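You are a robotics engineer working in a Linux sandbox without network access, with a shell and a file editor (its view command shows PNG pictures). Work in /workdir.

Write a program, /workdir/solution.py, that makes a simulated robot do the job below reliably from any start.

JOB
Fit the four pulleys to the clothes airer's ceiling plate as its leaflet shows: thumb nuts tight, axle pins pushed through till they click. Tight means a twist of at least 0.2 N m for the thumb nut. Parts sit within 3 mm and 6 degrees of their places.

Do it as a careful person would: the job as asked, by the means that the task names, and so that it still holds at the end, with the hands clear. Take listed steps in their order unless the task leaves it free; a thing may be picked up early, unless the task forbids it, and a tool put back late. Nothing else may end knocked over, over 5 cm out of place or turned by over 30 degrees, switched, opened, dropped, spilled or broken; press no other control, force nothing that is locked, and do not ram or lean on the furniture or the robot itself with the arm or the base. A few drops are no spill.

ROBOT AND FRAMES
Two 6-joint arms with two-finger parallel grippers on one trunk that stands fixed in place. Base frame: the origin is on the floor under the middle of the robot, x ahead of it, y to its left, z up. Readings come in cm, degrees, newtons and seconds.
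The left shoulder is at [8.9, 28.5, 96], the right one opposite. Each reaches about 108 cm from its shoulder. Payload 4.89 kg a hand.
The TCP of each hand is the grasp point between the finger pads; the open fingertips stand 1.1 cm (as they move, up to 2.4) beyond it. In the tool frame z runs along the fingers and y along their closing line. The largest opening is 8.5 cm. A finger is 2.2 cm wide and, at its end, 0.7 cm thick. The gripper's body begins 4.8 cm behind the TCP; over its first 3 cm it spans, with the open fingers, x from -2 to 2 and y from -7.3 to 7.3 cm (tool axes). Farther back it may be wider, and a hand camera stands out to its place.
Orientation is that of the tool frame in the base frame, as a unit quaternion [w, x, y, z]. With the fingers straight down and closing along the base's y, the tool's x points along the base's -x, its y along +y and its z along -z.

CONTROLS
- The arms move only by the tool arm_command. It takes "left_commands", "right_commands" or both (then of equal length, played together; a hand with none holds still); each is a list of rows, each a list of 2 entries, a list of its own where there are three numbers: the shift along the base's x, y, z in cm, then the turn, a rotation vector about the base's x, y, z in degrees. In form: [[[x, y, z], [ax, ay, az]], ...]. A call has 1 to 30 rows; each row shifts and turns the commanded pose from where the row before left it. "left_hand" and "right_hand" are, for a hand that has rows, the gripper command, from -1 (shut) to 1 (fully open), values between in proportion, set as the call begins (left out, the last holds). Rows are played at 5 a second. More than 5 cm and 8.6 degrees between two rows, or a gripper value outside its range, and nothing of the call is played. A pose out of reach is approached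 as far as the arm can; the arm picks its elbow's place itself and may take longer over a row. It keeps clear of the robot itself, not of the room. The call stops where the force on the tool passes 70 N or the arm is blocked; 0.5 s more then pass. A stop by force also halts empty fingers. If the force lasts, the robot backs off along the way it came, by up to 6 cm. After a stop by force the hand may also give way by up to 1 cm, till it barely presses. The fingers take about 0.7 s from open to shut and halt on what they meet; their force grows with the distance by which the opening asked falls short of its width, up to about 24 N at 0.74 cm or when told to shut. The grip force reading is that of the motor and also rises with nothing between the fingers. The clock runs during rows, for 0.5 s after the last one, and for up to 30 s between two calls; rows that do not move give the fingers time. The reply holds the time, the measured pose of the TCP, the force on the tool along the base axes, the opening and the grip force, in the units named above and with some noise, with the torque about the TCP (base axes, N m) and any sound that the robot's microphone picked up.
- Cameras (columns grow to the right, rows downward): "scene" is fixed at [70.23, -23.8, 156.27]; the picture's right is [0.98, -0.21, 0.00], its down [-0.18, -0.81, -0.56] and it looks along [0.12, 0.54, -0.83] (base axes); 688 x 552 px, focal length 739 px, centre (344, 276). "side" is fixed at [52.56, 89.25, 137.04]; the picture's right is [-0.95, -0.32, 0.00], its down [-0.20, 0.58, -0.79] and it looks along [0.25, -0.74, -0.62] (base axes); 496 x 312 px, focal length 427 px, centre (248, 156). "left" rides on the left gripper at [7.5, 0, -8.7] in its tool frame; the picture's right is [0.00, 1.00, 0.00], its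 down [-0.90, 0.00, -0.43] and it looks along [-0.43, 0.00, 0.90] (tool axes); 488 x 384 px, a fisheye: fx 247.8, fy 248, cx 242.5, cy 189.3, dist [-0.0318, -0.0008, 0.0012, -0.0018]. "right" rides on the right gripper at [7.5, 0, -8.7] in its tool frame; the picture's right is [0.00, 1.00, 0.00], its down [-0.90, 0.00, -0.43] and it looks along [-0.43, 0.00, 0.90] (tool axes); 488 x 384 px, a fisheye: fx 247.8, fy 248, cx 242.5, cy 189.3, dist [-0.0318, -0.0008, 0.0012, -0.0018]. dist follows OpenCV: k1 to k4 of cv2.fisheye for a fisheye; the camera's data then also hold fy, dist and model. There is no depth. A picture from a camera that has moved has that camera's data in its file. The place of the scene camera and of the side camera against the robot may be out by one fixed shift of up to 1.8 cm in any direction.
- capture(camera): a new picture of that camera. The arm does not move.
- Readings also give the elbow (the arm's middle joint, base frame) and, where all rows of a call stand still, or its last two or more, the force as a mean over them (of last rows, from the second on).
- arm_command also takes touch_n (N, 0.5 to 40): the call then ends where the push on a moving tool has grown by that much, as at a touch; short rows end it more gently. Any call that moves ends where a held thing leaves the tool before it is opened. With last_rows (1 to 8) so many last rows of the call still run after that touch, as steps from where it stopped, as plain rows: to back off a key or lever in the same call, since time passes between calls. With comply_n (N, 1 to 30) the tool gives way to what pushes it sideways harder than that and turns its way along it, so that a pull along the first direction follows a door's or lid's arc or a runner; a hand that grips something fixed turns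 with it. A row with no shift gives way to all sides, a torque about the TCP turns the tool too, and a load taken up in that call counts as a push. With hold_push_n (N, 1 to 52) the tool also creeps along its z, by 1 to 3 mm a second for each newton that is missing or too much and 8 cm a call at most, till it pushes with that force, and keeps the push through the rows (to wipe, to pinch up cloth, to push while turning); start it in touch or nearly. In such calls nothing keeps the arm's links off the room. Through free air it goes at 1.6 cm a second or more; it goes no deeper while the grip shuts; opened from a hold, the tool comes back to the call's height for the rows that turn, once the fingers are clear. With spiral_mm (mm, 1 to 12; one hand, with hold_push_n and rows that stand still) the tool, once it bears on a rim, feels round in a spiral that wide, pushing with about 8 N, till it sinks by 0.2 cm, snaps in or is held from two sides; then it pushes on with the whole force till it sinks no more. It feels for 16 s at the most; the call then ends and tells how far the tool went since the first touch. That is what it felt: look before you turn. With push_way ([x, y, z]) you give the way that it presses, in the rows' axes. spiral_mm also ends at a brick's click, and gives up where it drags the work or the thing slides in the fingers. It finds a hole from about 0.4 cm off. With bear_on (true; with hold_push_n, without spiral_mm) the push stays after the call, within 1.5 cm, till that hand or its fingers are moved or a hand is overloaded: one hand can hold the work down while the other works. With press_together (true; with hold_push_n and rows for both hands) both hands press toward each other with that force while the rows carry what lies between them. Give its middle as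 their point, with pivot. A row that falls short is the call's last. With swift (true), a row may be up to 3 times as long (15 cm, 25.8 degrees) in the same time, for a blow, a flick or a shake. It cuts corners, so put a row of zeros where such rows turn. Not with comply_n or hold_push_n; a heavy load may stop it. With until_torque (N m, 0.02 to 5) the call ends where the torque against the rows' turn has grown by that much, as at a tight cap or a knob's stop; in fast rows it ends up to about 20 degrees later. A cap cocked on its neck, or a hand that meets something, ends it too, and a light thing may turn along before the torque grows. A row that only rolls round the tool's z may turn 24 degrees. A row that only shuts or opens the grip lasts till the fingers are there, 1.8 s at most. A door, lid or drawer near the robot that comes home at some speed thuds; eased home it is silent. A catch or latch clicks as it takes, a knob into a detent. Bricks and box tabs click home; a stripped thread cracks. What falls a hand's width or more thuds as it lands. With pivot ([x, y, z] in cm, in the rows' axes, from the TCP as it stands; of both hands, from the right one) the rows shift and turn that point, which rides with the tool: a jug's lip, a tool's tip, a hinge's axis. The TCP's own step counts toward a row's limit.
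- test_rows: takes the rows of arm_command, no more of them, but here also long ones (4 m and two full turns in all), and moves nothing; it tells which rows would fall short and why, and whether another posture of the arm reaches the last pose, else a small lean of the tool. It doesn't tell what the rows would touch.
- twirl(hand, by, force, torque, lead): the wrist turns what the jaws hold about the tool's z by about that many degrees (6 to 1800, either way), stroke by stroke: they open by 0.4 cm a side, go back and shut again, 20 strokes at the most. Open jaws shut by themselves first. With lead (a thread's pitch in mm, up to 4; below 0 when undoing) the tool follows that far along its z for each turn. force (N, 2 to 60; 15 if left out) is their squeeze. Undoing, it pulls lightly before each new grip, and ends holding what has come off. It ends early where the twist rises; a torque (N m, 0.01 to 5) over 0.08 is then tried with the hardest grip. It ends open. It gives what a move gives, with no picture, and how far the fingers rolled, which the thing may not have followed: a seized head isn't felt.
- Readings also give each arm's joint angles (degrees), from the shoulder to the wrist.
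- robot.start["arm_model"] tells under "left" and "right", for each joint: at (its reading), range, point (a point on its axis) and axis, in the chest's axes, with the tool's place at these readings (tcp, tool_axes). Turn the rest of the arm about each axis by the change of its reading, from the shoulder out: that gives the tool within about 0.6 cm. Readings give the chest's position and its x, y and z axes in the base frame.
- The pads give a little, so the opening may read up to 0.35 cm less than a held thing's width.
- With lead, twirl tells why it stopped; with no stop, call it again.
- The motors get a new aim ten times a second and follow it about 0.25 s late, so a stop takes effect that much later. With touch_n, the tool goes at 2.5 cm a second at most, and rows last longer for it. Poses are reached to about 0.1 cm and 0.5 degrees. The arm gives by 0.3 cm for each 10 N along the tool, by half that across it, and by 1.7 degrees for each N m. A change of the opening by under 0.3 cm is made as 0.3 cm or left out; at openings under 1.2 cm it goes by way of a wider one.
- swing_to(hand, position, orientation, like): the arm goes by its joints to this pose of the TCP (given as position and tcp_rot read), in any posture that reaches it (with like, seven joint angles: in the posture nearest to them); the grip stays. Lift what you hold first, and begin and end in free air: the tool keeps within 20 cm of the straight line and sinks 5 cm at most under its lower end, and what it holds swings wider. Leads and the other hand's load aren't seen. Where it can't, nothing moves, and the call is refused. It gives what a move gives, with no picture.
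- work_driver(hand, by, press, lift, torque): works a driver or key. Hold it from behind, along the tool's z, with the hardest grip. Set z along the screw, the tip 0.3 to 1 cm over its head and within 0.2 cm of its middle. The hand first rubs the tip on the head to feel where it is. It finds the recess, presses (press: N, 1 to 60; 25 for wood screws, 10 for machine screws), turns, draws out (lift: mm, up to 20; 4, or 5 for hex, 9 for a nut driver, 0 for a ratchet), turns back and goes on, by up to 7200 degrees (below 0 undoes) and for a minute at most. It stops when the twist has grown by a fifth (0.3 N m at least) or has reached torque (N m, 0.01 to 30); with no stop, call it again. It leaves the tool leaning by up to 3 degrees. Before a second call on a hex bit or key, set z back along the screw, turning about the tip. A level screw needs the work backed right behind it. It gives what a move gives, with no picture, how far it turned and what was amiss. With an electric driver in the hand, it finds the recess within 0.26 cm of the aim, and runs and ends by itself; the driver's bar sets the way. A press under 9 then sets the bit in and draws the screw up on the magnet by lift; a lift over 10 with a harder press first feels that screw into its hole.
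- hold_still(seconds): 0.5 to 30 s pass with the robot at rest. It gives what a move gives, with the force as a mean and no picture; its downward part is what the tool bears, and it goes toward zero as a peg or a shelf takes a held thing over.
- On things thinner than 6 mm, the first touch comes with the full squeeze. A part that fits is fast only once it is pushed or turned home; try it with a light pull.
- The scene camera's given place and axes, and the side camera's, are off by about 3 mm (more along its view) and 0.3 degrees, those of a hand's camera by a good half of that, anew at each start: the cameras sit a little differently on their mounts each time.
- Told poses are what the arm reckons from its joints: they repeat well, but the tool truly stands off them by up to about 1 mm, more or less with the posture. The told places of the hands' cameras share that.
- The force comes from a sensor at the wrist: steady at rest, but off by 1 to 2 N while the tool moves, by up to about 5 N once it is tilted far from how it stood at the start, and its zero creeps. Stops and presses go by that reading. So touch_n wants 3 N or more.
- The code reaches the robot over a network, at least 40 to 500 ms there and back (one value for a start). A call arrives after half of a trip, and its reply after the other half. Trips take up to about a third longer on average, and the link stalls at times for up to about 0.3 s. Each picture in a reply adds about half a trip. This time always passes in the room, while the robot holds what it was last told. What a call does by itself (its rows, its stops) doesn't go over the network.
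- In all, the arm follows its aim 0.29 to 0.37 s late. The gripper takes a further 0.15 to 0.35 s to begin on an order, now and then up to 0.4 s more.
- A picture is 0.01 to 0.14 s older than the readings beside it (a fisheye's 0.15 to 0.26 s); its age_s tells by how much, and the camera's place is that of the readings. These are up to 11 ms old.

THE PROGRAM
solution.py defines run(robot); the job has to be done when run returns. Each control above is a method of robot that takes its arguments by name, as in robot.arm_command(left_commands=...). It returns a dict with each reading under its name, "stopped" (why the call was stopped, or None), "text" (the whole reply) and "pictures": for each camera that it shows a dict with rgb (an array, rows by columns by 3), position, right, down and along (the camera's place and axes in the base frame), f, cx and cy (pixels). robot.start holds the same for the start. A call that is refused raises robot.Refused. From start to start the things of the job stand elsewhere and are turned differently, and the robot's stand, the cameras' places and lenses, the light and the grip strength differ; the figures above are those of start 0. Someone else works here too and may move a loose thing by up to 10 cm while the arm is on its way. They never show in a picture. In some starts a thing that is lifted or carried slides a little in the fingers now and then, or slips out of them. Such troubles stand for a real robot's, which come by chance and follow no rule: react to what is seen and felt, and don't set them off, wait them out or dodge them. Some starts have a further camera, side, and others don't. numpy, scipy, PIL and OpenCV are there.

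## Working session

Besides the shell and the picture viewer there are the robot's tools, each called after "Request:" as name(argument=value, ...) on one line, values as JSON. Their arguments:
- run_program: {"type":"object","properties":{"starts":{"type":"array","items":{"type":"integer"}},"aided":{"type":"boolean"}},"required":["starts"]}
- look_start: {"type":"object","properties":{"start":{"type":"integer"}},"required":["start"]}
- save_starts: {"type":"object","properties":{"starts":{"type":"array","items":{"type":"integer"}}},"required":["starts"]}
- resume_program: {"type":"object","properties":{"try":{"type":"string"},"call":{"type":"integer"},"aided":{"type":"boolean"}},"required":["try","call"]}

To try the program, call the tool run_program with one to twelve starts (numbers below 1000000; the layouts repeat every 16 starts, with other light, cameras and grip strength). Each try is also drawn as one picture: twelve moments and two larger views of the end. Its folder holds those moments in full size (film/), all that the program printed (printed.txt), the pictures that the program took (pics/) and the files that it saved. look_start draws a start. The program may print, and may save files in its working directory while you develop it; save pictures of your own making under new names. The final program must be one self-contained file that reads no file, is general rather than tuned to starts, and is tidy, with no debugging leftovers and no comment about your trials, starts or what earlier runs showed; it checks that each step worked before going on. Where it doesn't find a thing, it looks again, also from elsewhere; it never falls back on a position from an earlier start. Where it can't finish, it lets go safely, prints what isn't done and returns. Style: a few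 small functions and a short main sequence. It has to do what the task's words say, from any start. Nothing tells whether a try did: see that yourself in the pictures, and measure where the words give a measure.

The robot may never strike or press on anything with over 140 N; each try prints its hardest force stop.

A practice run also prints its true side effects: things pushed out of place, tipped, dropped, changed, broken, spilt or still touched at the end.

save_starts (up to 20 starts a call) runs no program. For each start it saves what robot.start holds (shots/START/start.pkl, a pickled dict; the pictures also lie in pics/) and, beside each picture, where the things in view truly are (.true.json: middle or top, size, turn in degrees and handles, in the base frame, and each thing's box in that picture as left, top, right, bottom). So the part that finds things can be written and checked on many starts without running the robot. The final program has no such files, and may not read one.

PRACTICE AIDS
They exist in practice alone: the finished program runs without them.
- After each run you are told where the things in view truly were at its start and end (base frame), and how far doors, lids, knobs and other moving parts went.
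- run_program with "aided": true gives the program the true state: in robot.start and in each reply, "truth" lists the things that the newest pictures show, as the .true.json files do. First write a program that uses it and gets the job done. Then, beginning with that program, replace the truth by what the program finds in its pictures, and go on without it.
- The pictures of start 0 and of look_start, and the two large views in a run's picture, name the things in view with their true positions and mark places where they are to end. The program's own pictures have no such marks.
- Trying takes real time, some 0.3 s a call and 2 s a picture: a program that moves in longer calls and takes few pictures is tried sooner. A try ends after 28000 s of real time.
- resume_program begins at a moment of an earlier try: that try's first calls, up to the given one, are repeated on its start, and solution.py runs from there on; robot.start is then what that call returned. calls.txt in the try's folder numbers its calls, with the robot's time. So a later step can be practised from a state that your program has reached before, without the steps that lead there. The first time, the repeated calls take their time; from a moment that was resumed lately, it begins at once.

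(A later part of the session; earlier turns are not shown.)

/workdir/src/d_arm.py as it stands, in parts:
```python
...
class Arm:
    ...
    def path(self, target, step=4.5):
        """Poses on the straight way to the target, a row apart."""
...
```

```bash
cd /workdir; cat > dev/callpic.py <<'EOF'
import sys,glob,os
def pics(run):
    calls=[int(l.split()[0]) for l in open(f'/workdir/runs/{run}/calls.txt') if 'capture' in l]
    P=sorted((p for p in glob.glob(f'/workdir/runs/{run}/pics/*.png') if not os.path.basename(p).startswith('000_')),key=lambda p:int(os.path.basename(p).split('_')[0]))
    return dict(zip(calls,P))
EOF
python - <<'EOF'
import sys; sys.path.insert(0,'dev'); from callpic import pics
import cv2,numpy as np
P=pics('033_start485'); ims=[]
for c in (672,701,724,750,777,789,817,831):
    im=cv2.imread(P[c])[40:280,94:394]; im=cv2.resize(im,None,fx=1.6,fy=1.6,interpolation=cv2.INTER_CUBIC); cv2.putText(im,str(c),(5,20),0,0.7,(0,255,255),2); ims.append(im)
cv2.imwrite('v/a.png',np.vstack([np.hstack(ims[:4]),np.hstack(ims[4:])]))
EOF
```

```text
(no output)
```

View /workdir/v/a.png

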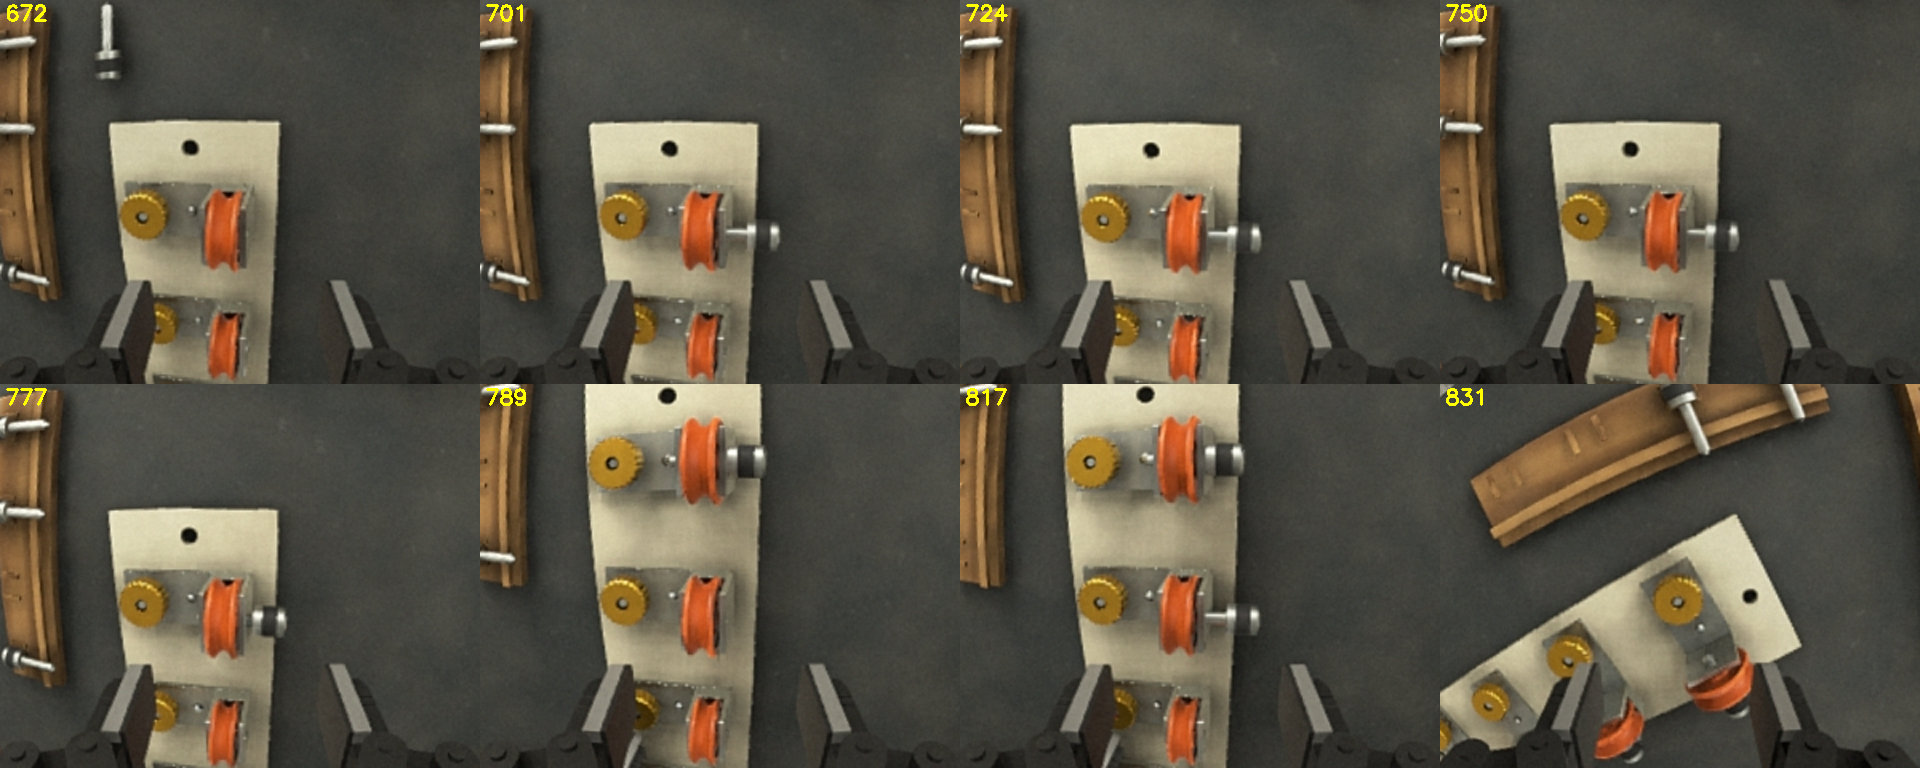

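```bash
cd /workdir; md5sum solution.py dev/final_033.py; ls src; wc -l src/*; cat build.sh; cat src/d_arm.py
```

```text
84bdceb889e77e4daa0e50f577d65887  solution.py
84bdceb889e77e4daa0e50f577d65887  dev/final_033.py
a_geom.py
b_shapes.py
c_vision.py
d_arm.py
e_bench.py
f_handle.py
g_job.py
z_dev.py
zz_resume.txt
   63 src/a_geom.py
  224 src/b_shapes.py
  217 src/c_vision.py
  162 src/d_arm.py
  214 src/e_bench.py
  265 src/f_handle.py
  307 src/g_job.py
   61 src/z_dev.py
    8 src/zz_resume.txt
 1521 total
#!/bin/sh
# dev: with logging; final: without
cd /workdir/src
if [ "$1" = final ]; then cat [a-g]_*.py | grep -v '  # dev$' > ../solution.py; else cat [a-g]_*.py z_dev.py $2 > ../solution.py; fi
python - <<'PY'
import ast,re
s=open('/workdir/solution.py').read()
s=re.sub(r'\n+(# -{20})',r'\n\n\n\1',s); s=re.sub(r'\n{4,}','\n\n\n',s)
ast.parse(s); open('/workdir/solution.py','w').write(s)
PY

# ---------------------------------------------------------------- arms

FINGER = 2.3   # how far the fingertips stand beyond the TCP
PARKED = {"left": frame((55, 40, 100), DOWN), "right": frame((38, -26, 100), DOWN)}


class Setback(Exception):
    """A step did not work out and has to be begun again."""


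def require(condition, complaint):
    if not condition:
        raise Setback(complaint)


def attitude(yaw, lean=(0, 0, 0)):
    """The tool pointing down, turned by yaw about the vertical and then tipped by `lean`."""
    return turn(lean) @ turn(yaw * Z) @ DOWN


def yaw_and_lean(pose):
    fingers = pose[:3, 2]
    lean = unit(np.cross(-Z, fingers)) * np.degrees(np.arccos(np.clip(-fingers[2], -1, 1)))
    return heading(turn(-lean) @ pose[:3, :3] @ DOWN), lean


def hand_points(opening):
    """Points on the fingers, the gripper's body, the wrist and the camera, in the tool's frame."""
    fingers = [(x, side * (opening / 2 + y), z) for x in np.linspace(-1.1, 1.1, 5) for side in (-1, 1)
               for y, z in ((0, FINGER), (0.7, FINGER), (0, 1.5), (0.7, 1.5), (0, 0.7), (0.8, 0.7),
                            (0, -0.3), (1.2, -0.3), (2.2, -1.7), (3.2, -3.2))]
    body = product((-2, 2), np.linspace(-7.3, 7.3, 9), (-4.8, -7.8))
    wrist = product((-4.5, 4.5), (-4.5, 0, 4.5), (-12, -16, -20, -25, -30))
    camera = product((5.5, 9.5), (-2, 2), (-8, -11))
    return np.array([*fingers, *body, *wrist, *camera])


class Arm:
    def __init__(self, robot, hand):
        self.robot, self.hand, self.reply = robot, hand, robot.start
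        self.mount = np.zeros(6)
        self.load = None   # the Grip on the part that it holds
        self.post = None   # where it holds the plate down
        self.heard_click = False
        model, joints = robot.start["arm_model"][hand], [0, 1, 3, 4, 5, 6]
        chest = frame(robot.start["chest position"], np.transpose(robot.start["chest axes"]))
        self.rest, self.ranges = (np.array(model[key])[joints] for key in ("at", "range"))
        self.pivots = at(chest, model["point"])[joints]
        self.axes = unit(np.array(model["axis"])[joints] @ chest[:3, :3].T)
        self.rest_pose = chest @ frame(model["tcp"], np.transpose(model["tool_axes"]))

    def read(self, name):
        return np.array(self.reply[f"{self.hand}_{name}"])

    def pose(self):
        w, *xyz = self.read("tcp_rot")
        return frame(self.read("position"), Rotation.from_quat([*xyz, w]).as_matrix())

    def links(self, angles):
        """The joints' pivots and axes, and the tool's pose, at these joint angles."""
        chain, pivots, axes = np.eye(4), [], []
        for pivot, axis, angle in zip(self.pivots, self.axes, angles - self.rest):
            pivots.append(at(chain, pivot))
            axes.append(chain[:3, :3] @ axis)
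            chain = chain @ frame(pivot, turn(angle * axis)) @ frame(-pivot)
        return np.array(pivots), np.array(axes), chain @ self.rest_pose

    def joints_for(self, target):
        """Joint angles that reach the pose, or None."""
        angles = self.rest.astype(float)
        for _ in range(16):
            pivots, axes, tool = self.links(angles)
            miss = np.r_[at(target) - at(tool), 0.35 * turn_of((target @ inv(tool))[:3, :3])]
            if norm(miss) < 0.02:
                return np.r_[angles[:5], wrap(angles[5])]
            gains = np.vstack([np.cross(axes, at(tool) - pivots).T, 20 * axes.T])
            step = np.degrees(np.linalg.solve(gains.T @ gains + 0.3 * np.eye(6), gains.T @ miss))
            angles += step * min(1, 25 / abs(step[:5]).max())
            angles[2] = max(angles[2], 2)
        return None

    def reaches(self, target, headroom=7):
        """Whether the arm gets to the pose and straight above it, with the elbow still bent and
        the wrist's joints well over the bench."""
        for height in (0, headroom):
            angles = self.joints_for(raised(target, height))
            if (angles is None or angles[2] < 13 or self.links(angles)[0][3:5, 2].min() < BENCH[2] + 10
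                    or (abs(angles - self.ranges.mean(1)) > np.ptp(self.ranges, axis=1) / 2 - 2).any()):
                return False
        return True

    def unwound(self, yaw, angles):
        """The yaw plus the whole turns with which the wrist joint stands at its angle."""
        return yaw + 360 * round((angles[[0, -1]] @ self.axes[[0, -1], 2] - yaw) / 360)

    def play(self, rows, opening=None, **options):
        """Play rows of (shift, turn). Tells whether they ran to their end."""
        if opening is not None:
            options[f"{self.hand}_hand"] = float(np.clip(opening / 4.25 - 1, -1, 1))
        for first in range(0, len(rows), 30):
            options[f"{self.hand}_commands"] = np.array(rows[first:first + 30], float).tolist()
            self.reply = self.robot.arm_command(**options)
            self.heard_click |= "snap" in self.reply["text"]
            if self.reply["stopped"]:
                require(not self.slipped(), "the part slipped out of the fingers")
                return False
        return True

    def slipped(self):
        lost = "left the tool" in (self.reply["stopped"] or "")
        return self.load is not None and (lost or abs(self.read("width") - self.load.width) > 0.45)

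    def shift(self, way, step=4.5, **options):
        count = int(norm(way) / step) + 1
        return self.play([(way / count, 0 * Z)] * count, **options)

    def grip(self, opening):
        self.play([(0 * Z, 0 * Z)] * 2, opening)
        return float(self.read("width"))

    def twist(self, angle, torque):
        """Turn what the fingers pinch clockwise. Tells whether it took that torque (N m)."""
        self.reply = self.robot.twirl(hand=self.hand, by=angle, torque=torque, force=60)
        return "rose to the torque asked" in self.reply["text"]

    def path(self, target, step=4.5):
        """Poses on the straight way to the target, a row apart."""
        start, angles = self.pose(), self.joints_for(target)
        require(angles is not None, "a pose is out of reach")
        (yaw0, lean0), (yaw1, lean1) = yaw_and_lean(start), yaw_and_lean(target)
        yaw0, yaw1 = self.unwound(yaw0, self.read("joint angles")), self.unwound(yaw1, angles)
        length, angle = norm(at(target) - at(start)), abs(yaw1 - yaw0) + norm(lean1 - lean0)
        knots = np.linspace([*at(start), yaw0, *lean0], [*at(target), yaw1, *lean1],
                            int(max(length / step, angle / 8.4)) + 2)
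        return [frame(knot[:3], attitude(knot[3], knot[4:])) for knot in knots]

    def follow(self, poses, opening=None):
        rows = [(at(b) - at(a), turn_of((b @ inv(a))[:3, :3])) for a, b in zip(poses, poses[1:])]
        require(self.play(rows + [(0 * Z, 0 * Z)], opening), "the arm was stopped on its way")
        require(norm(at(self.pose()) - at(poses[-1])) < 1, "the arm fell short")

    def go(self, target, opening=None):
        self.follow(self.path(target), opening)

    def aim(self, target, opening=None):
        """Go to the pose and take out what the arm then still stands off."""
        for _ in range(3):
            self.go(target, opening)
            miss, opening = inv(target) @ self.pose(), None
            if norm(at(miss)) < 0.06 and norm(turn_of(miss[:3, :3])) < 0.4:
                break

    def give(self, force):
        """How far the arm gives under a force on the tool."""
        fingers = self.pose()[:3, 2]
        return 0.028 * force + 0.012 * (force @ fingers) * fingers

    def look(self):
        picture = self.robot.capture(camera=self.hand)["pictures"][self.hand]
        return View(picture, 0 if self.load else float(self.read("width")), self.mount)
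```

```bash
cd /workdir; cat src/f_handle.py
```

```text
# ---------------------------------------------------------------- fetching and carrying

# How deep a part may lie between the fingertips, and how far off their middle.
FIRM = (0.6, 0.35), (0, 0.6, -0.6)
SLIGHT = (0.35, 0.1), (0, 0.8, -0.8)


class Grip(NamedTuple):
    part: Part
    tool: np.ndarray   # the hand's pose as it takes the part
    held: np.ndarray   # the part's pose in the hand
    width: float

    def opening(self):
        return self.width + 1.2

    def fingers(self, tool):
        return at(tool, hand_points(self.opening()))


def tool_turns(arm, part, pose, steepest):
    """Ways for the hand to stand to a part, as (the part's frame, rotation), the most upright first."""
    outward, ways = unit((at(pose) - arm.pivots[0]) * [1, 1, 0]), []
    for spin, side in product(part.spins, (1, -1)):
        facing = spun(pose, spin)
        across = side * facing[:3, 1]
        ahead = unit(np.cross(across, Z))
        for pitch in range(-steepest, min(steepest, 30) + 1, 5) if abs(across[2]) < 0.6 else ():
            rotation = np.c_[-ahead, across, np.cross(across, ahead)] @ turn(-pitch * Y)
            cost = abs(pitch) + 80 * abs(across[2]) - 2 * ahead @ outward - 0.1 * side
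            ways.append((cost + (part is YOKE) * norm(spin) / 2, facing, rotation))
    return [way[1:] for way in sorted(ways, key=lambda way: way[0])]


def grips(arm, bench, part, pose, steepest, useful, hold):
    """The useful grips with which the hand gets at a part."""
    for facing, rotation in tool_turns(arm, part, pose, steepest):
        pinch = at(facing, part.pinch)
        body = (at(pose, part.hull) - pinch) @ rotation
        width = np.ptp(body[norm(body[:, ::2], axis=1) < 1.6, 1])
        for depth, offset in product(*hold):
            tool = frame(pinch, rotation) @ frame((offset, 0, depth - FINGER))
            grip = Grip(part, tool, inv(tool) @ (pose if part is YOKE else facing), width)
            points = grip.fingers(tool)
            if (useful(grip) and points[:, 2].min() > bench.level() + 0.15
                    and min(bench.room(points).min(), distance(part.solids, pose, points).min()) > 0.15):
                if arm.reaches(tool) and arm.reaches(tool @ frame(-3 * Z)):
                    yield grip
                break


def can_put(arm, bench, grip, place):
    tool = place @ inv(grip.held)
    return tool[2, 2] < -0.45 and bench.room(grip.fingers(tool)).min() > 0.1 and arm.reaches(tool)


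def plan_grip(arm, bench, part, pose, goal=None):
    """A grip with which the arm gets a level part to the goal, or None."""
    def upright(grip):
        return (grip.tool @ grip.held)[2, 2] > 0.999

    steepest, hold = (60, SLIGHT) if goal is None else (0 if part is PIN else 30, FIRM)
    return next((grip for grip in grips(arm, bench, part, pose, steepest, upright, hold)
                 if goal is None or can_put(arm, bench, grip, goal)), None)


def look_closely(arm, bench, part, pose, goal=None):
    """Look from above till the part is seen where the hand waits. Gives its pose and a grip."""
    for _ in range(4):
        grip = plan_grip(arm, bench, part, pose, goal)
        require(grip, f"the {part.name} is out of reach")
        arm.go(raised(grip.tool, 7), 7)
        bench.forget(part, pose)
        seen = [new for new in bench.spot([arm.look()], part, at(pose), 3 if part.rack else 12)
                if all(norm(at(new) - at(other)) > 1.5 for other in bench.loose[part])]
        require(seen, f"the {part.name} is gone")
        before, pose = pose, min(seen, key=lambda new: norm(at(new) - at(pose)))
        bench.remember(part, pose)
        if norm(at(pose) - at(before)) < 1 and alike(part, before, pose, 8):
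            grip = plan_grip(arm, bench, part, pose, goal)
            require(grip, f"the {part.name} is out of reach")
            return pose, grip
    raise Setback(f"the {part.name} does not stay in its place")


def take(arm, bench, pose, grip):
    part, fingers = grip.part, grip.tool[:3, 2]
    bench.forget(part, pose)
    if norm((raised(grip.tool, 7) - arm.pose())[:3] * [8, 8, 8, 1]) > 2.5:
        arm.go(raised(grip.tool @ frame(-3 * Z), 6))
    arm.aim(grip.tool @ frame(-3 * Z), grip.opening())
    arm.shift(3 * fingers, step=0.5, touch_n=6)
    log('take', part.name, at(grip.tool), *yaw_and_lean(grip.tool), at(arm.pose()) - at(grip.tool), arm.read('ft_force'))  # dev
    require((at(grip.tool) - at(arm.pose())) @ fingers < 0.3,
            f"the fingers met something beside the {part.name}")
    width = arm.grip(0)
    log('  width', width, grip.width)  # dev
    require(abs(width - grip.width) < 0.45, f"the fingers missed the {part.name}")
    held = inv(arm.pose()) @ grip.tool @ grip.held
    held[1, 3] = grip.held[1, 3]
    arm.load = grip._replace(held=held, width=width)
    truth(arm, part, held, 'gripped')  # dev
    arm.shift(2 * Z, step=1)


def carry(arm, bench, place):
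    """Bring the held part to the pose, no higher than the things on the way call for."""
    grip = arm.load
    poses, heights = arm.path(place @ inv(grip.held), 2), np.arange(0, 10, 0.5)
    points = np.vstack([at(grip.held, grip.part.hull), hand_points(grip.width)[::3]])
    swept = np.array([at(pose, points) for pose in poses])
    needs = np.full(len(poses), heights[-1])
    for height in heights[::-1]:
        needs[(needs <= height + 0.5) & (bench.room(swept + height * Z).min(1) > 1)] = height
    apart = np.clip(abs(np.arange(len(poses)) - np.arange(len(poses))[:, None]) - 1, 0, None)
    lifts = (needs - 1.5 * apart).max(1)
    log('carry', ' '.join(f'{lift:.0f}' for lift in lifts))  # dev
    arm.follow([raised(poses[0], height) for height in np.arange(0, lifts[0], 2)]
               + [raised(pose, lift) for pose, lift in zip(poses, lifts)]
               + [raised(poses[-1], height) for height in np.arange(0, lifts[-1], 2)[::-1]])


def check_held(arm, view):
    """Correct the part's pose in the hand by the view."""
    part, held, view.gap = arm.load.part, arm.load.held, arm.load.width
    require(not arm.slipped(), f"the {part.name} slipped out")
    pose, quality = refine([view], part.outline, arm.pose() @ held, [0.2, 0.1, 0, 0, 0, 0.3])
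    log('held', part.name, at(inv(arm.pose() @ held) @ pose), quality)  # dev
    truth(arm, part, held, 'held')  # dev
    if quality > 0.5:
        arm.load = arm.load._replace(held=inv(arm.pose()) @ pose)


def asides(way, first):
    """Small shifts across the way by which a hole is sought."""
    return [0 * Z] + [0.16 * turn(angle * way) @ first for angle in (0, 120, 240, 180, 60, 300)]


def lower(arm, target, height):
    """Lower what the hand holds onto its seat, giving way sideways. Tells how far short it stays."""
    arm.aim(raised(target, height))
    unloaded, stalls = arm.read("ft_force"), 0
    arm.shift(-(height + 0.15) * Z, step=0.25, touch_n=4)
    for _ in range(20):
        force, short = arm.read("ft_force") - unloaded, arm.pose()[2, 3] - target[2, 3]
        log('  lower', at(arm.pose()) - at(target), force, bool(arm.reply['stopped']))  # dev
        stalls += force[2] > 2.5
        if short < 0.12 or stalls == 4:
            break
        arm.shift(arm.give(force - 6 * Z))
    return short


def let_go(arm, opening):
    arm.load = None
    arm.grip(opening)
    arm.shift(7 * Z, step=2.5)


def set_down(arm, bench, place):
    carry(arm, bench, raised(place, 1.5))
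    arm.shift(-1.6 * Z, step=0.25, touch_n=3)
    bench.lost = at(place, arm.load.part.middle)
    let_go(arm, arm.load.opening())


def park(arm):
    arm.post = None
    if norm(at(arm.pose()) - at(PARKED[arm.hand])) > 2:
        arm.shift(8 * Z, step=2)
        arm.go(PARKED[arm.hand])


def free_places(left, bench, part, pose, goal):
    """Free places that the left hand reaches with ease, as level frames, the nearest first."""
    steps = sorted(np.array(list(product(range(-40, 41, 2), range(-40, 41, 2), [0]))), key=norm)
    points = np.r_[at(pose)[:2], bench.level()] + np.array(steps)
    points = points[(bench.beyond(points) < 0) & (bench.gaps(points + 0.2 * Z) > 2.9)]
    for point, yaw in product(points, (0, 45, -45, 90, -90, 135, -135, 180)):
        place = frame(point, turn((heading(goal) + yaw) * Z))
        body = at(place, part.hull * [1, 1, 0] + 0.2 * Z)
        if (bench.gaps(body).min() > 1.6 and bench.beyond(body).max() < 2.5
                and left.reaches(frame(point + 3 * Z, turn(-15 * Y) @ DOWN))):
            yield place


def moves(arm, bench, part, pose, lie, places):
    """Ways to lay a part down in the given lie, as (grip, pose)."""
    def lying(grip):
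        """The part's pose over the origin, a little raised if the fingers need that."""
        rest = part.resting(0 * Z, turn(lie))
        return raised(rest, np.clip(0.15 - grip.fingers(rest @ inv(grip.held))[:, 2].min(), 0, 9))

    def useful(grip):
        rest = lying(grip)
        tool = rest @ inv(grip.held)
        return tool[2, 2] < -0.45 and abs(tool[2, 1]) < 0.2 and at(rest, part.hull)[:, 2].min() < 0.7

    def plain_way(grip, place):
        """A hand that leans far must not roll far as well."""
        tools = grip.tool, place @ inv(grip.held)
        return (max(tool[2, 2] for tool in tools) < -0.8
                or np.ptp([arm.joints_for(tool)[-1] for tool in tools]) < 60)

    for hold in (FIRM, SLIGHT):
        for grip in islice(grips(arm, bench, part, pose, 60, useful, hold), 36):
            for place in np.array(places) @ lying(grip):
                if can_put(arm, bench, grip, place) and plain_way(grip, place):
                    yield grip, place


def plan_move(arm, bench, part, pose, places):
    """A grip and a pose for a part: upright, or else one that it can be righted from, or else any."""
    def righting(pose):
        return next(moves(arm, bench, part, pose, part.lies[0], places), None)

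    if (move := righting(pose)) or bench.lost is None:
        return move
    others = [move for lie in part.lies[1:] for move in
              islice(moves(arm, bench, part, pose, lie, RANDOM.permutation(places)), 3)]
    any_other = others[RANDOM.integers(len(others))] if others else None
    return next((move for move in others if righting(move[1])), any_other)


def move_aside(left, right, bench, part, pose, goal):
    """Stand a part where the left hand can take it well. Gives the pose that it was put in."""
    places = list(islice(free_places(left, bench, part, pose, goal), 200))
    require(places, f"there is no room for the {part.name}")
    arm = next((arm for arm in (left, right) if plan_move(arm, bench, part, pose, places)), None)
    require(arm, f"the {part.name} cannot be got at")
    park(right if arm is left else left)
    if bench.lost is None:
        pose, _ = look_closely(arm, bench, part, pose)
    move = plan_move(arm, bench, part, pose, places)
    require(move, f"the {part.name} cannot be got at")
    log('move', arm.hand, at(pose), pose[2, :3], 'to', at(move[1]), move[1][2, :3], *yaw_and_lean(move[1] @ inv(move[0].held)))  # dev
    take(arm, bench, pose, move[0])
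    set_down(arm, bench, move[1])
    arm.shift(5 * Z)
    park(right)
    return move[1]


def supply(left, right, bench, part, goal):
    """See to it that a part lies so that the left hand can bring it to the goal. Gives its pose."""
    for _ in range(6):
        if bench.lost is not None:
            park(right)
            pose = find_lost(left, bench, part)
            bench.settle(part, pose)
        if bench.lost is not None:
            move_aside(left, right, bench, part, pose, goal)
            continue
        if not bench.loose[part]:
            park(right)
            bench.count(look_around(left, LOOKOUTS, 6), part)
            require(bench.loose[part], f"no loose {part.name} is to be found")
        poses = sorted(bench.loose[part], key=lambda pose: norm(at(pose) - at(goal)))
        for pose in poses:
            if plan_grip(left, bench, part, pose, goal):
                return pose
        bench.settle(part, move_aside(left, right, bench, part, poses[0], goal))
    raise Setback(f"the {part.name} does not come to lie as it should")
```

```bash
cd /workdir; cat src/g_job.py
```

```text
# ---------------------------------------------------------------- the steps of the leaflet

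THREAD = 1800   # a nut takes somewhat more than this turn to go down its stud


def see_plate(arm, bench, pose, opening=None):
    """Take the hand to a pose by the plate and see the plate anew from there. If it is not where
    it was, find it from higher up and follow it. Gives the view."""
    offset = inv(bench.plate) @ pose
    for least in (0.7, 0.5, 0.5):
        if arm.load:
            carry(arm, bench, bench.plate @ offset @ arm.load.held)
        else:
            arm.go(bench.plate @ offset, opening)
        if bench.fit_plate(view := arm.look(), bench.plate, least):
            return view
        arm.shift(8 * Z)
        arm.go(frame(at(bench.plate) + [2, 0, 20], attitude(bench.skew())))
        view, yaws = arm.look(), heading(bench.plate) + np.arange(-60, 60, 2)
        guess = scan(view, plate_outline, at(bench.plate), 14, yaws, 0.3)[0][1]
        require(bench.fit_plate(view, guess, 0.55, (6, 3, 2)), "the plate is not to be seen")
    raise Setback("the plate does not stay in its place")


def put_on(left, right, bench, part, station):
    """Put a yoke, a nut or a wheel in its place from above."""
    goal = bench.home(part, station)
    approach, slack = {YOKE: (1.9, 0.25), NUT: (1.1, 0.25), WHEEL: (3.0, 0.6)}[part]
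    take(left, bench, *look_closely(left, bench, part, supply(left, right, bench, part, goal), goal))
    check_held(left, see_plate(left, bench, raised(goal @ inv(left.load.held), approach + 1.2)))
    target = bench.home(part, station) @ inv(left.load.held)
    shifts = asides(Z, turn(RANDOM.uniform(0, 360) * Z) @ X)[:4]
    require(any(lower(left, frame(shift) @ target, approach) < slack for shift in shifts),
            f"the {part.name} did not go down into its place")
    bench.lost = at(bench.home(part, station), part.middle)
    let_go(left, left.load.opening())
    view = see_plate(left, bench, left.pose())
    _, quality = refine([view], part.outline, bench.home(part, station), [0.3, 0.3, 0, 0, 0, 2])
    log('placed', part.name, at(inv(bench.home(part, station)) @ _), quality)  # dev
    truth(left, part, None, 'placed', bench.home(part, station))  # dev
    require(quality > 0.35, f"the {part.name} is not in its place")
    bench.fitted.add((part, station))
    bench.lost = None


def require_fitted(bench, part, station, there):
    if not there:
        bench.fitted.remove((part, station))
        bench.lost = at(bench.home(part, station), part.middle)
        raise Setback(f"the {part.name} is missing from its place")


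def over_nut(bench, station, yaw):
    """The tool's pose for turning a nut, with the fingertips clear of the yoke's foot."""
    return frame(at(bench.station(station), [4.6, 0, 3.05]), attitude(bench.skew() + yaw))


def see_nut(arm, bench, station, yaw):
    return see_plate(arm, bench, raised(over_nut(bench, station, yaw), 5), 3.7)


def nut_depth(arm, bench, station):
    """How far a nut is seen to have gone down its stud; 0 if it is not seen there."""
    view, top = see_nut(arm, bench, station, -75), bench.home(NUT, station)
    fits = [refine([view], nut_outline, raised(top, -depth), [0.05, 0.05, 0.15, 0, 0, 0],
                   windows=(2.5, 2)) for depth in (0.6, 0.3, 0)]
    log('  nut', np.array([[top[2, 3] - pose[2, 3], q] for pose, q in fits]).ravel())  # dev
    pose, quality = max(fits, key=lambda fit: fit[1])
    return top[2, 3] - pose[2, 3] if quality > 0.4 else 0


def pinch_nut(arm, bench, station):
    """Grip the nut. Gives the shift after which the hand no longer drags the plate sideways."""
    unloaded = arm.read("ft_force")
    require_fitted(bench, NUT, station, arm.grip(0) > 1.5)
    log('  pinch', at(arm.pose()), arm.read('ft_force') - unloaded, arm.read('width'))  # dev
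    return arm.give((arm.read("ft_force") - unloaded) * [1, 1, 0])


def reach_down(arm, pose, opening):
    arm.aim(raised(pose, 2), opening)
    arm.shift(-2 * Z, step=0.5, touch_n=6)
    require(arm.pose()[2, 3] - pose[2, 3] < 0.3, "the fingers met something on their way down")


def roll(arm, angle, per_row, shift=0 * Z, opening=None, **options):
    """Roll the wrist. A new opening gets three rows to itself first."""
    count = int(abs(angle) / per_row) + 1
    rows = [(0 * Z, 0 * Z)] * (3 * (opening is not None)) + [(shift / count, angle / count * Z)] * count
    return arm.play(rows, opening, **options)


def run_down(arm, bench, station):
    """Spin the nut clockwise down its stud till it stops, and stops again at once in a new grip.
    Tells how far it was turned."""
    def wrist():
        return arm.read("joint angles")[-1]

    see_nut(arm, bench, station, 0)
    pose = raised(over_nut(bench, station, 0), 0.15)
    roll(arm, 72 - wrist(), 23)
    reach_down(arm, frame(at(pose), arm.pose()[:3, :3]), 3.7)
    roll(arm, 90, 23, pinch_nut(arm, bench, station), 3.7)
    turned, free = 0, True
    for _ in range(16):
        start, was_free = wrist(), free
        sink = -(0.1 + 0.05 * (turned == 0)) * Z
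        free = roll(arm, -start - 162, 23 if turned < THREAD and free else 10,
                    pinch_nut(arm, bench, station) + sink, until_torque=0.1)
        stroke = start - wrist()
        turned += stroke
        log('  stroke', turned, free, at(arm.pose()), arm.read('ft_force'), arm.read('ft_torque'))  # dev
        if not free and not was_free and stroke < 45:
            let_go(arm, 3.7)
            truth(arm, NUT, None, 'run down', bench.home(NUT, station))  # dev
            return turned
        roll(arm, 162 - wrist(), 23, -sink if free else (pose[2, 3] - arm.pose()[2, 3]) * Z, 3.7)
    raise Setback("the thumb nut does not run down")


def screw_on(left, right, bench, station):
    if (NUT, station) not in bench.fitted:
        put_on(left, right, bench, NUT, station)
    least = 0.1 if run_down(left, bench, station) > THREAD else 0.25
    require(nut_depth(left, bench, station) > least, "the thumb nut has stuck high on its stud")


def hold_plate(watcher, arm, bench, post):
    """Press the plate down with the shut fingers, leaning away from the other hand."""
    if arm.post == post:
        return
    park(arm)
    see_plate(watcher, bench, raised(over_nut(bench, STATIONS[0], -30), 8))
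    (x, left, bearing), poses = post, []
    for yaw, pitch in ((bearing, 30), (bearing, 35), (bearing - 20, 35), (bearing - 35, 35)):
        rotation = turn((bench.skew() + yaw) * Z) @ turn(-pitch * Y) @ DOWN
        poses.append(frame(bench.along(x, left) - rotation @ [1.1, 0, 2.37], rotation))
    pose = next((pose for pose in poses if arm.reaches(pose)), poses[-1])
    arm.go(raised(pose, 7), 0)
    arm.aim(raised(pose, 0.8))
    unloaded = arm.read("ft_force")
    arm.shift(-1.3 * Z, step=0.25, touch_n=5)
    log('hold', at(arm.pose()) - at(pose), arm.read('ft_force') - unloaded)  # dev
    require(abs(arm.pose()[2, 3] - pose[2, 3]) < 0.4, "the right hand did not come down on the plate")
    for push in (20, 40, 40, 40):
        arm.shift(arm.give(arm.read("ft_force") - unloaded - push * Z), step=0.25)
    log('  hold', at(arm.pose()) - at(pose), arm.read('ft_force') - unloaded)  # dev
    arm.post = post


def tighten(left, right, bench, station):
    """Twist the nut well past tight, or just tight if the fingers slip on it before that. Each
    stroke is long enough to meet one of its corners, and keeps clear of the right hand."""
    hold_plate(left, right, bench, (-3.3, -14.9, 90))
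    yaw = -72 if bench.plate[0, 0] > 0 else -58
    see_nut(left, bench, station, yaw)
    for twist in (0.3, 0.28, 0.25, 0.23, 0.21):
        reach_down(left, over_nut(bench, station, yaw), 3.7)
        left.shift(pinch_nut(left, bench, station))
        tight = left.twist(50, twist)
        log('  twist', twist, tight, yaw_and_lean(left.pose())[0] - bench.skew() - yaw, left.read('ft_force'), left.reply['stopped'])  # dev
        let_go(left, 3.7)
        truth(left, NUT, None, 'twisted', bench.home(NUT, station))  # dev
        if tight:
            return
    raise Setback("the thumb nut does not get tight")


def astride(arm, bench, station):
    """The tool's pose with the fingertips on either side of a yoke, just over its axle. It leans
    about the axle if the arm's reach calls for that."""
    side = np.sign(bench.plate[0, 0])
    rotation = turn(-8 * Y) @ turn(-90 * side * Z) @ DOWN
    upright = frame([0.4, 0, 0.39] - 2.2 * rotation[:, 2], rotation)
    poses = [spun(bench.home(PIN, station), -lean * side * X) @ upright for lean in (0, 10, 20)]
    return next((pose for pose in poses if arm.reaches(pose, 5)), poses[-1])


def see_yoke(arm, bench, station):
    see_plate(arm, bench, raised(astride(arm, bench, station), 5), 5.7)


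def before_cheek(bench, station):
    """The pin's pose drawn back clear of the cheek, and rolled away from the right hand."""
    return bench.home(PIN, station) @ frame(-3.1 * X, turn(-20 * np.sign(bench.plate[0, 0]) * X))


def push_pin(arm, start, home):
    """Push the pin toward its catch, too gently to drag the plate. Tells whether it got there."""
    arm.aim(start @ inv(arm.load.held))
    axis, unloaded, stalls = home[:3, 0], arm.read("ft_force"), 0
    for _ in range(24):
        force = arm.read("ft_force") - unloaded
        push, short = -force @ axis, (at(home) - at(arm.pose() @ arm.load.held)) @ axis
        stalls = stalls + 1 if push > 6 else 0
        log('  pin', short, force @ home[:3, :3], at(inv(home) @ arm.pose() @ arm.load.held))  # dev
        if short < 0.9 or stalls >= (1 if short < 1.15 else 3):
            break
        arm.shift(arm.give((8.5 - push) * axis + 0.7 * (force + push * axis)), step=0.13)
    arm.shift(arm.give(force))
    return short < 1.25


def insert_pin(arm, bench, station, pose):
    """Put a pin through the cheeks and the wheel as far as its catch."""
    see_yoke(arm, bench, station)
    home, place, arm.heard_click = bench.home(PIN, station), before_cheek(bench, station), False
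    arm.shift(3 * Z)
    take(arm, bench, *look_closely(arm, bench, PIN, pose, place))
    carry(arm, bench, raised(place @ frame(-0.8 * X), 1))
    check_held(arm, arm.look())
    if not any(push_pin(arm, frame(aside) @ place, home) for aside in asides(home[:3, 0], Z)):
        arm.go(place @ frame(-X) @ inv(arm.load.held))
        raise Setback("the axle pin did not go through")
    arm.load, bench.lost = None, None
    bench.fitted.add((PIN, station))
    arm.grip(2.4)
    arm.shift(-5 * arm.pose()[:3, 2])
    truth(arm, PIN, None, 'inserted', bench.home(PIN, station))  # dev


def click_pin(arm, bench, station):
    """Squeeze the pin home between one finger on its head and one on the far cheek. That finger
    may end on the pin's tip instead; then the click has to tell."""
    see_yoke(arm, bench, station)
    reach_down(arm, astride(arm, bench, station), 5.7)
    for advance, opening in ((0.15, 4.5), (0.25, 4.0), (0.15, 0), (0.05, 0)):
        arm.play([(advance / 2 * bench.plate[:3, 0], 0 * Z)] * 2 + [(0 * Z, 0 * Z)], opening)
        log('  squeeze', arm.read('width'), arm.read('grasp_force'), arm.read('ft_force'))  # dev
    width = arm.read("width")
    let_go(arm, 5.2)
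    truth(arm, PIN, None, 'clicked', bench.home(PIN, station))  # dev
    require_fitted(bench, PIN, station, width > 2.7)
    require(width < (3.75 if arm.heard_click else 3.5), "the axle pin did not click home")


def fit_pin(left, right, bench, station):
    post = (3.5, -7.2, 65) if station > 0 else (3.3, -14.9, 90)
    if (PIN, station) not in bench.fitted:
        pose = supply(left, right, bench, PIN, before_cheek(bench, station))
        hold_plate(left, right, bench, post)
        insert_pin(left, bench, station, pose)
    hold_plate(left, right, bench, post)
    click_pin(left, bench, station)


# ---------------------------------------------------------------- main sequence

def draw_back(left, right, bench):
    """Put back what the hands hold, or note where it fell, and take them clear."""
    for arm in (left, right):
        try:
            if arm.load:
                bench.lost = at(arm.pose() @ arm.load.held, arm.load.part.middle)
                if not arm.slipped():
                    set_down(arm, bench, arm.load.tool @ arm.load.held)
        except Setback:
            bench.lost = at(arm.pose(), FINGER * Z)
        if arm.pose()[2, 3] < BENCH[2] + 16 and not arm.post:
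            let_go(arm, max(arm.read("width"), arm.load.width if arm.load else 0) + 1.2)
        arm.load = None
    park(right)


def leaflet():
    """The steps in their order: what each is called, its function and what that is told."""
    yield "find the plate and the parts", survey
    for number, station in enumerate(STATIONS, 1):
        yield f"set yoke {number}", put_on, YOKE, station
    for number, station in enumerate(STATIONS, 1):
        yield f"screw thumb nut {number} on", screw_on, station
    for number, station in enumerate(STATIONS, 1):
        yield f"tighten thumb nut {number}", tighten, station
    yield "free the plate", draw_back
    for number, station in enumerate(STATIONS, 1):
        yield f"set wheel {number}", put_on, WHEEL, station
    for number, station in enumerate(STATIONS, 1):
        yield f"fit axle pin {number}", fit_pin, station


def run(robot):
    dev_start(robot)  # dev
    left, right, bench = Arm(robot, "left"), Arm(robot, "right"), Bench()
    steps, setbacks = list(leaflet()), 0
    steps = dev_resume(steps, left, right, bench)  # dev
    while steps and setbacks < 5:
        name, step, *arguments = steps[0]
        dev_step(steps, left, right, bench)  # dev
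        try:
            if setbacks:
                draw_back(left, right, bench)
            step(left, right, bench, *arguments)
            steps, setbacks = steps[1:], 0
        except (Setback, robot.Refused) as setback:
            print(f"While trying to {name}: {setback}.")
            log('SETBACK', name, setback)  # dev
            setbacks += 1
    with suppress(Setback, robot.Refused):
        draw_back(left, right, bench)
        park(left)
    if steps:
        print("Not done:", ", ".join(step[0] for step in steps))
    else:
        print("All four pulleys are fitted, the nuts tight and the pins home.")
    dev_end(robot)  # dev
```

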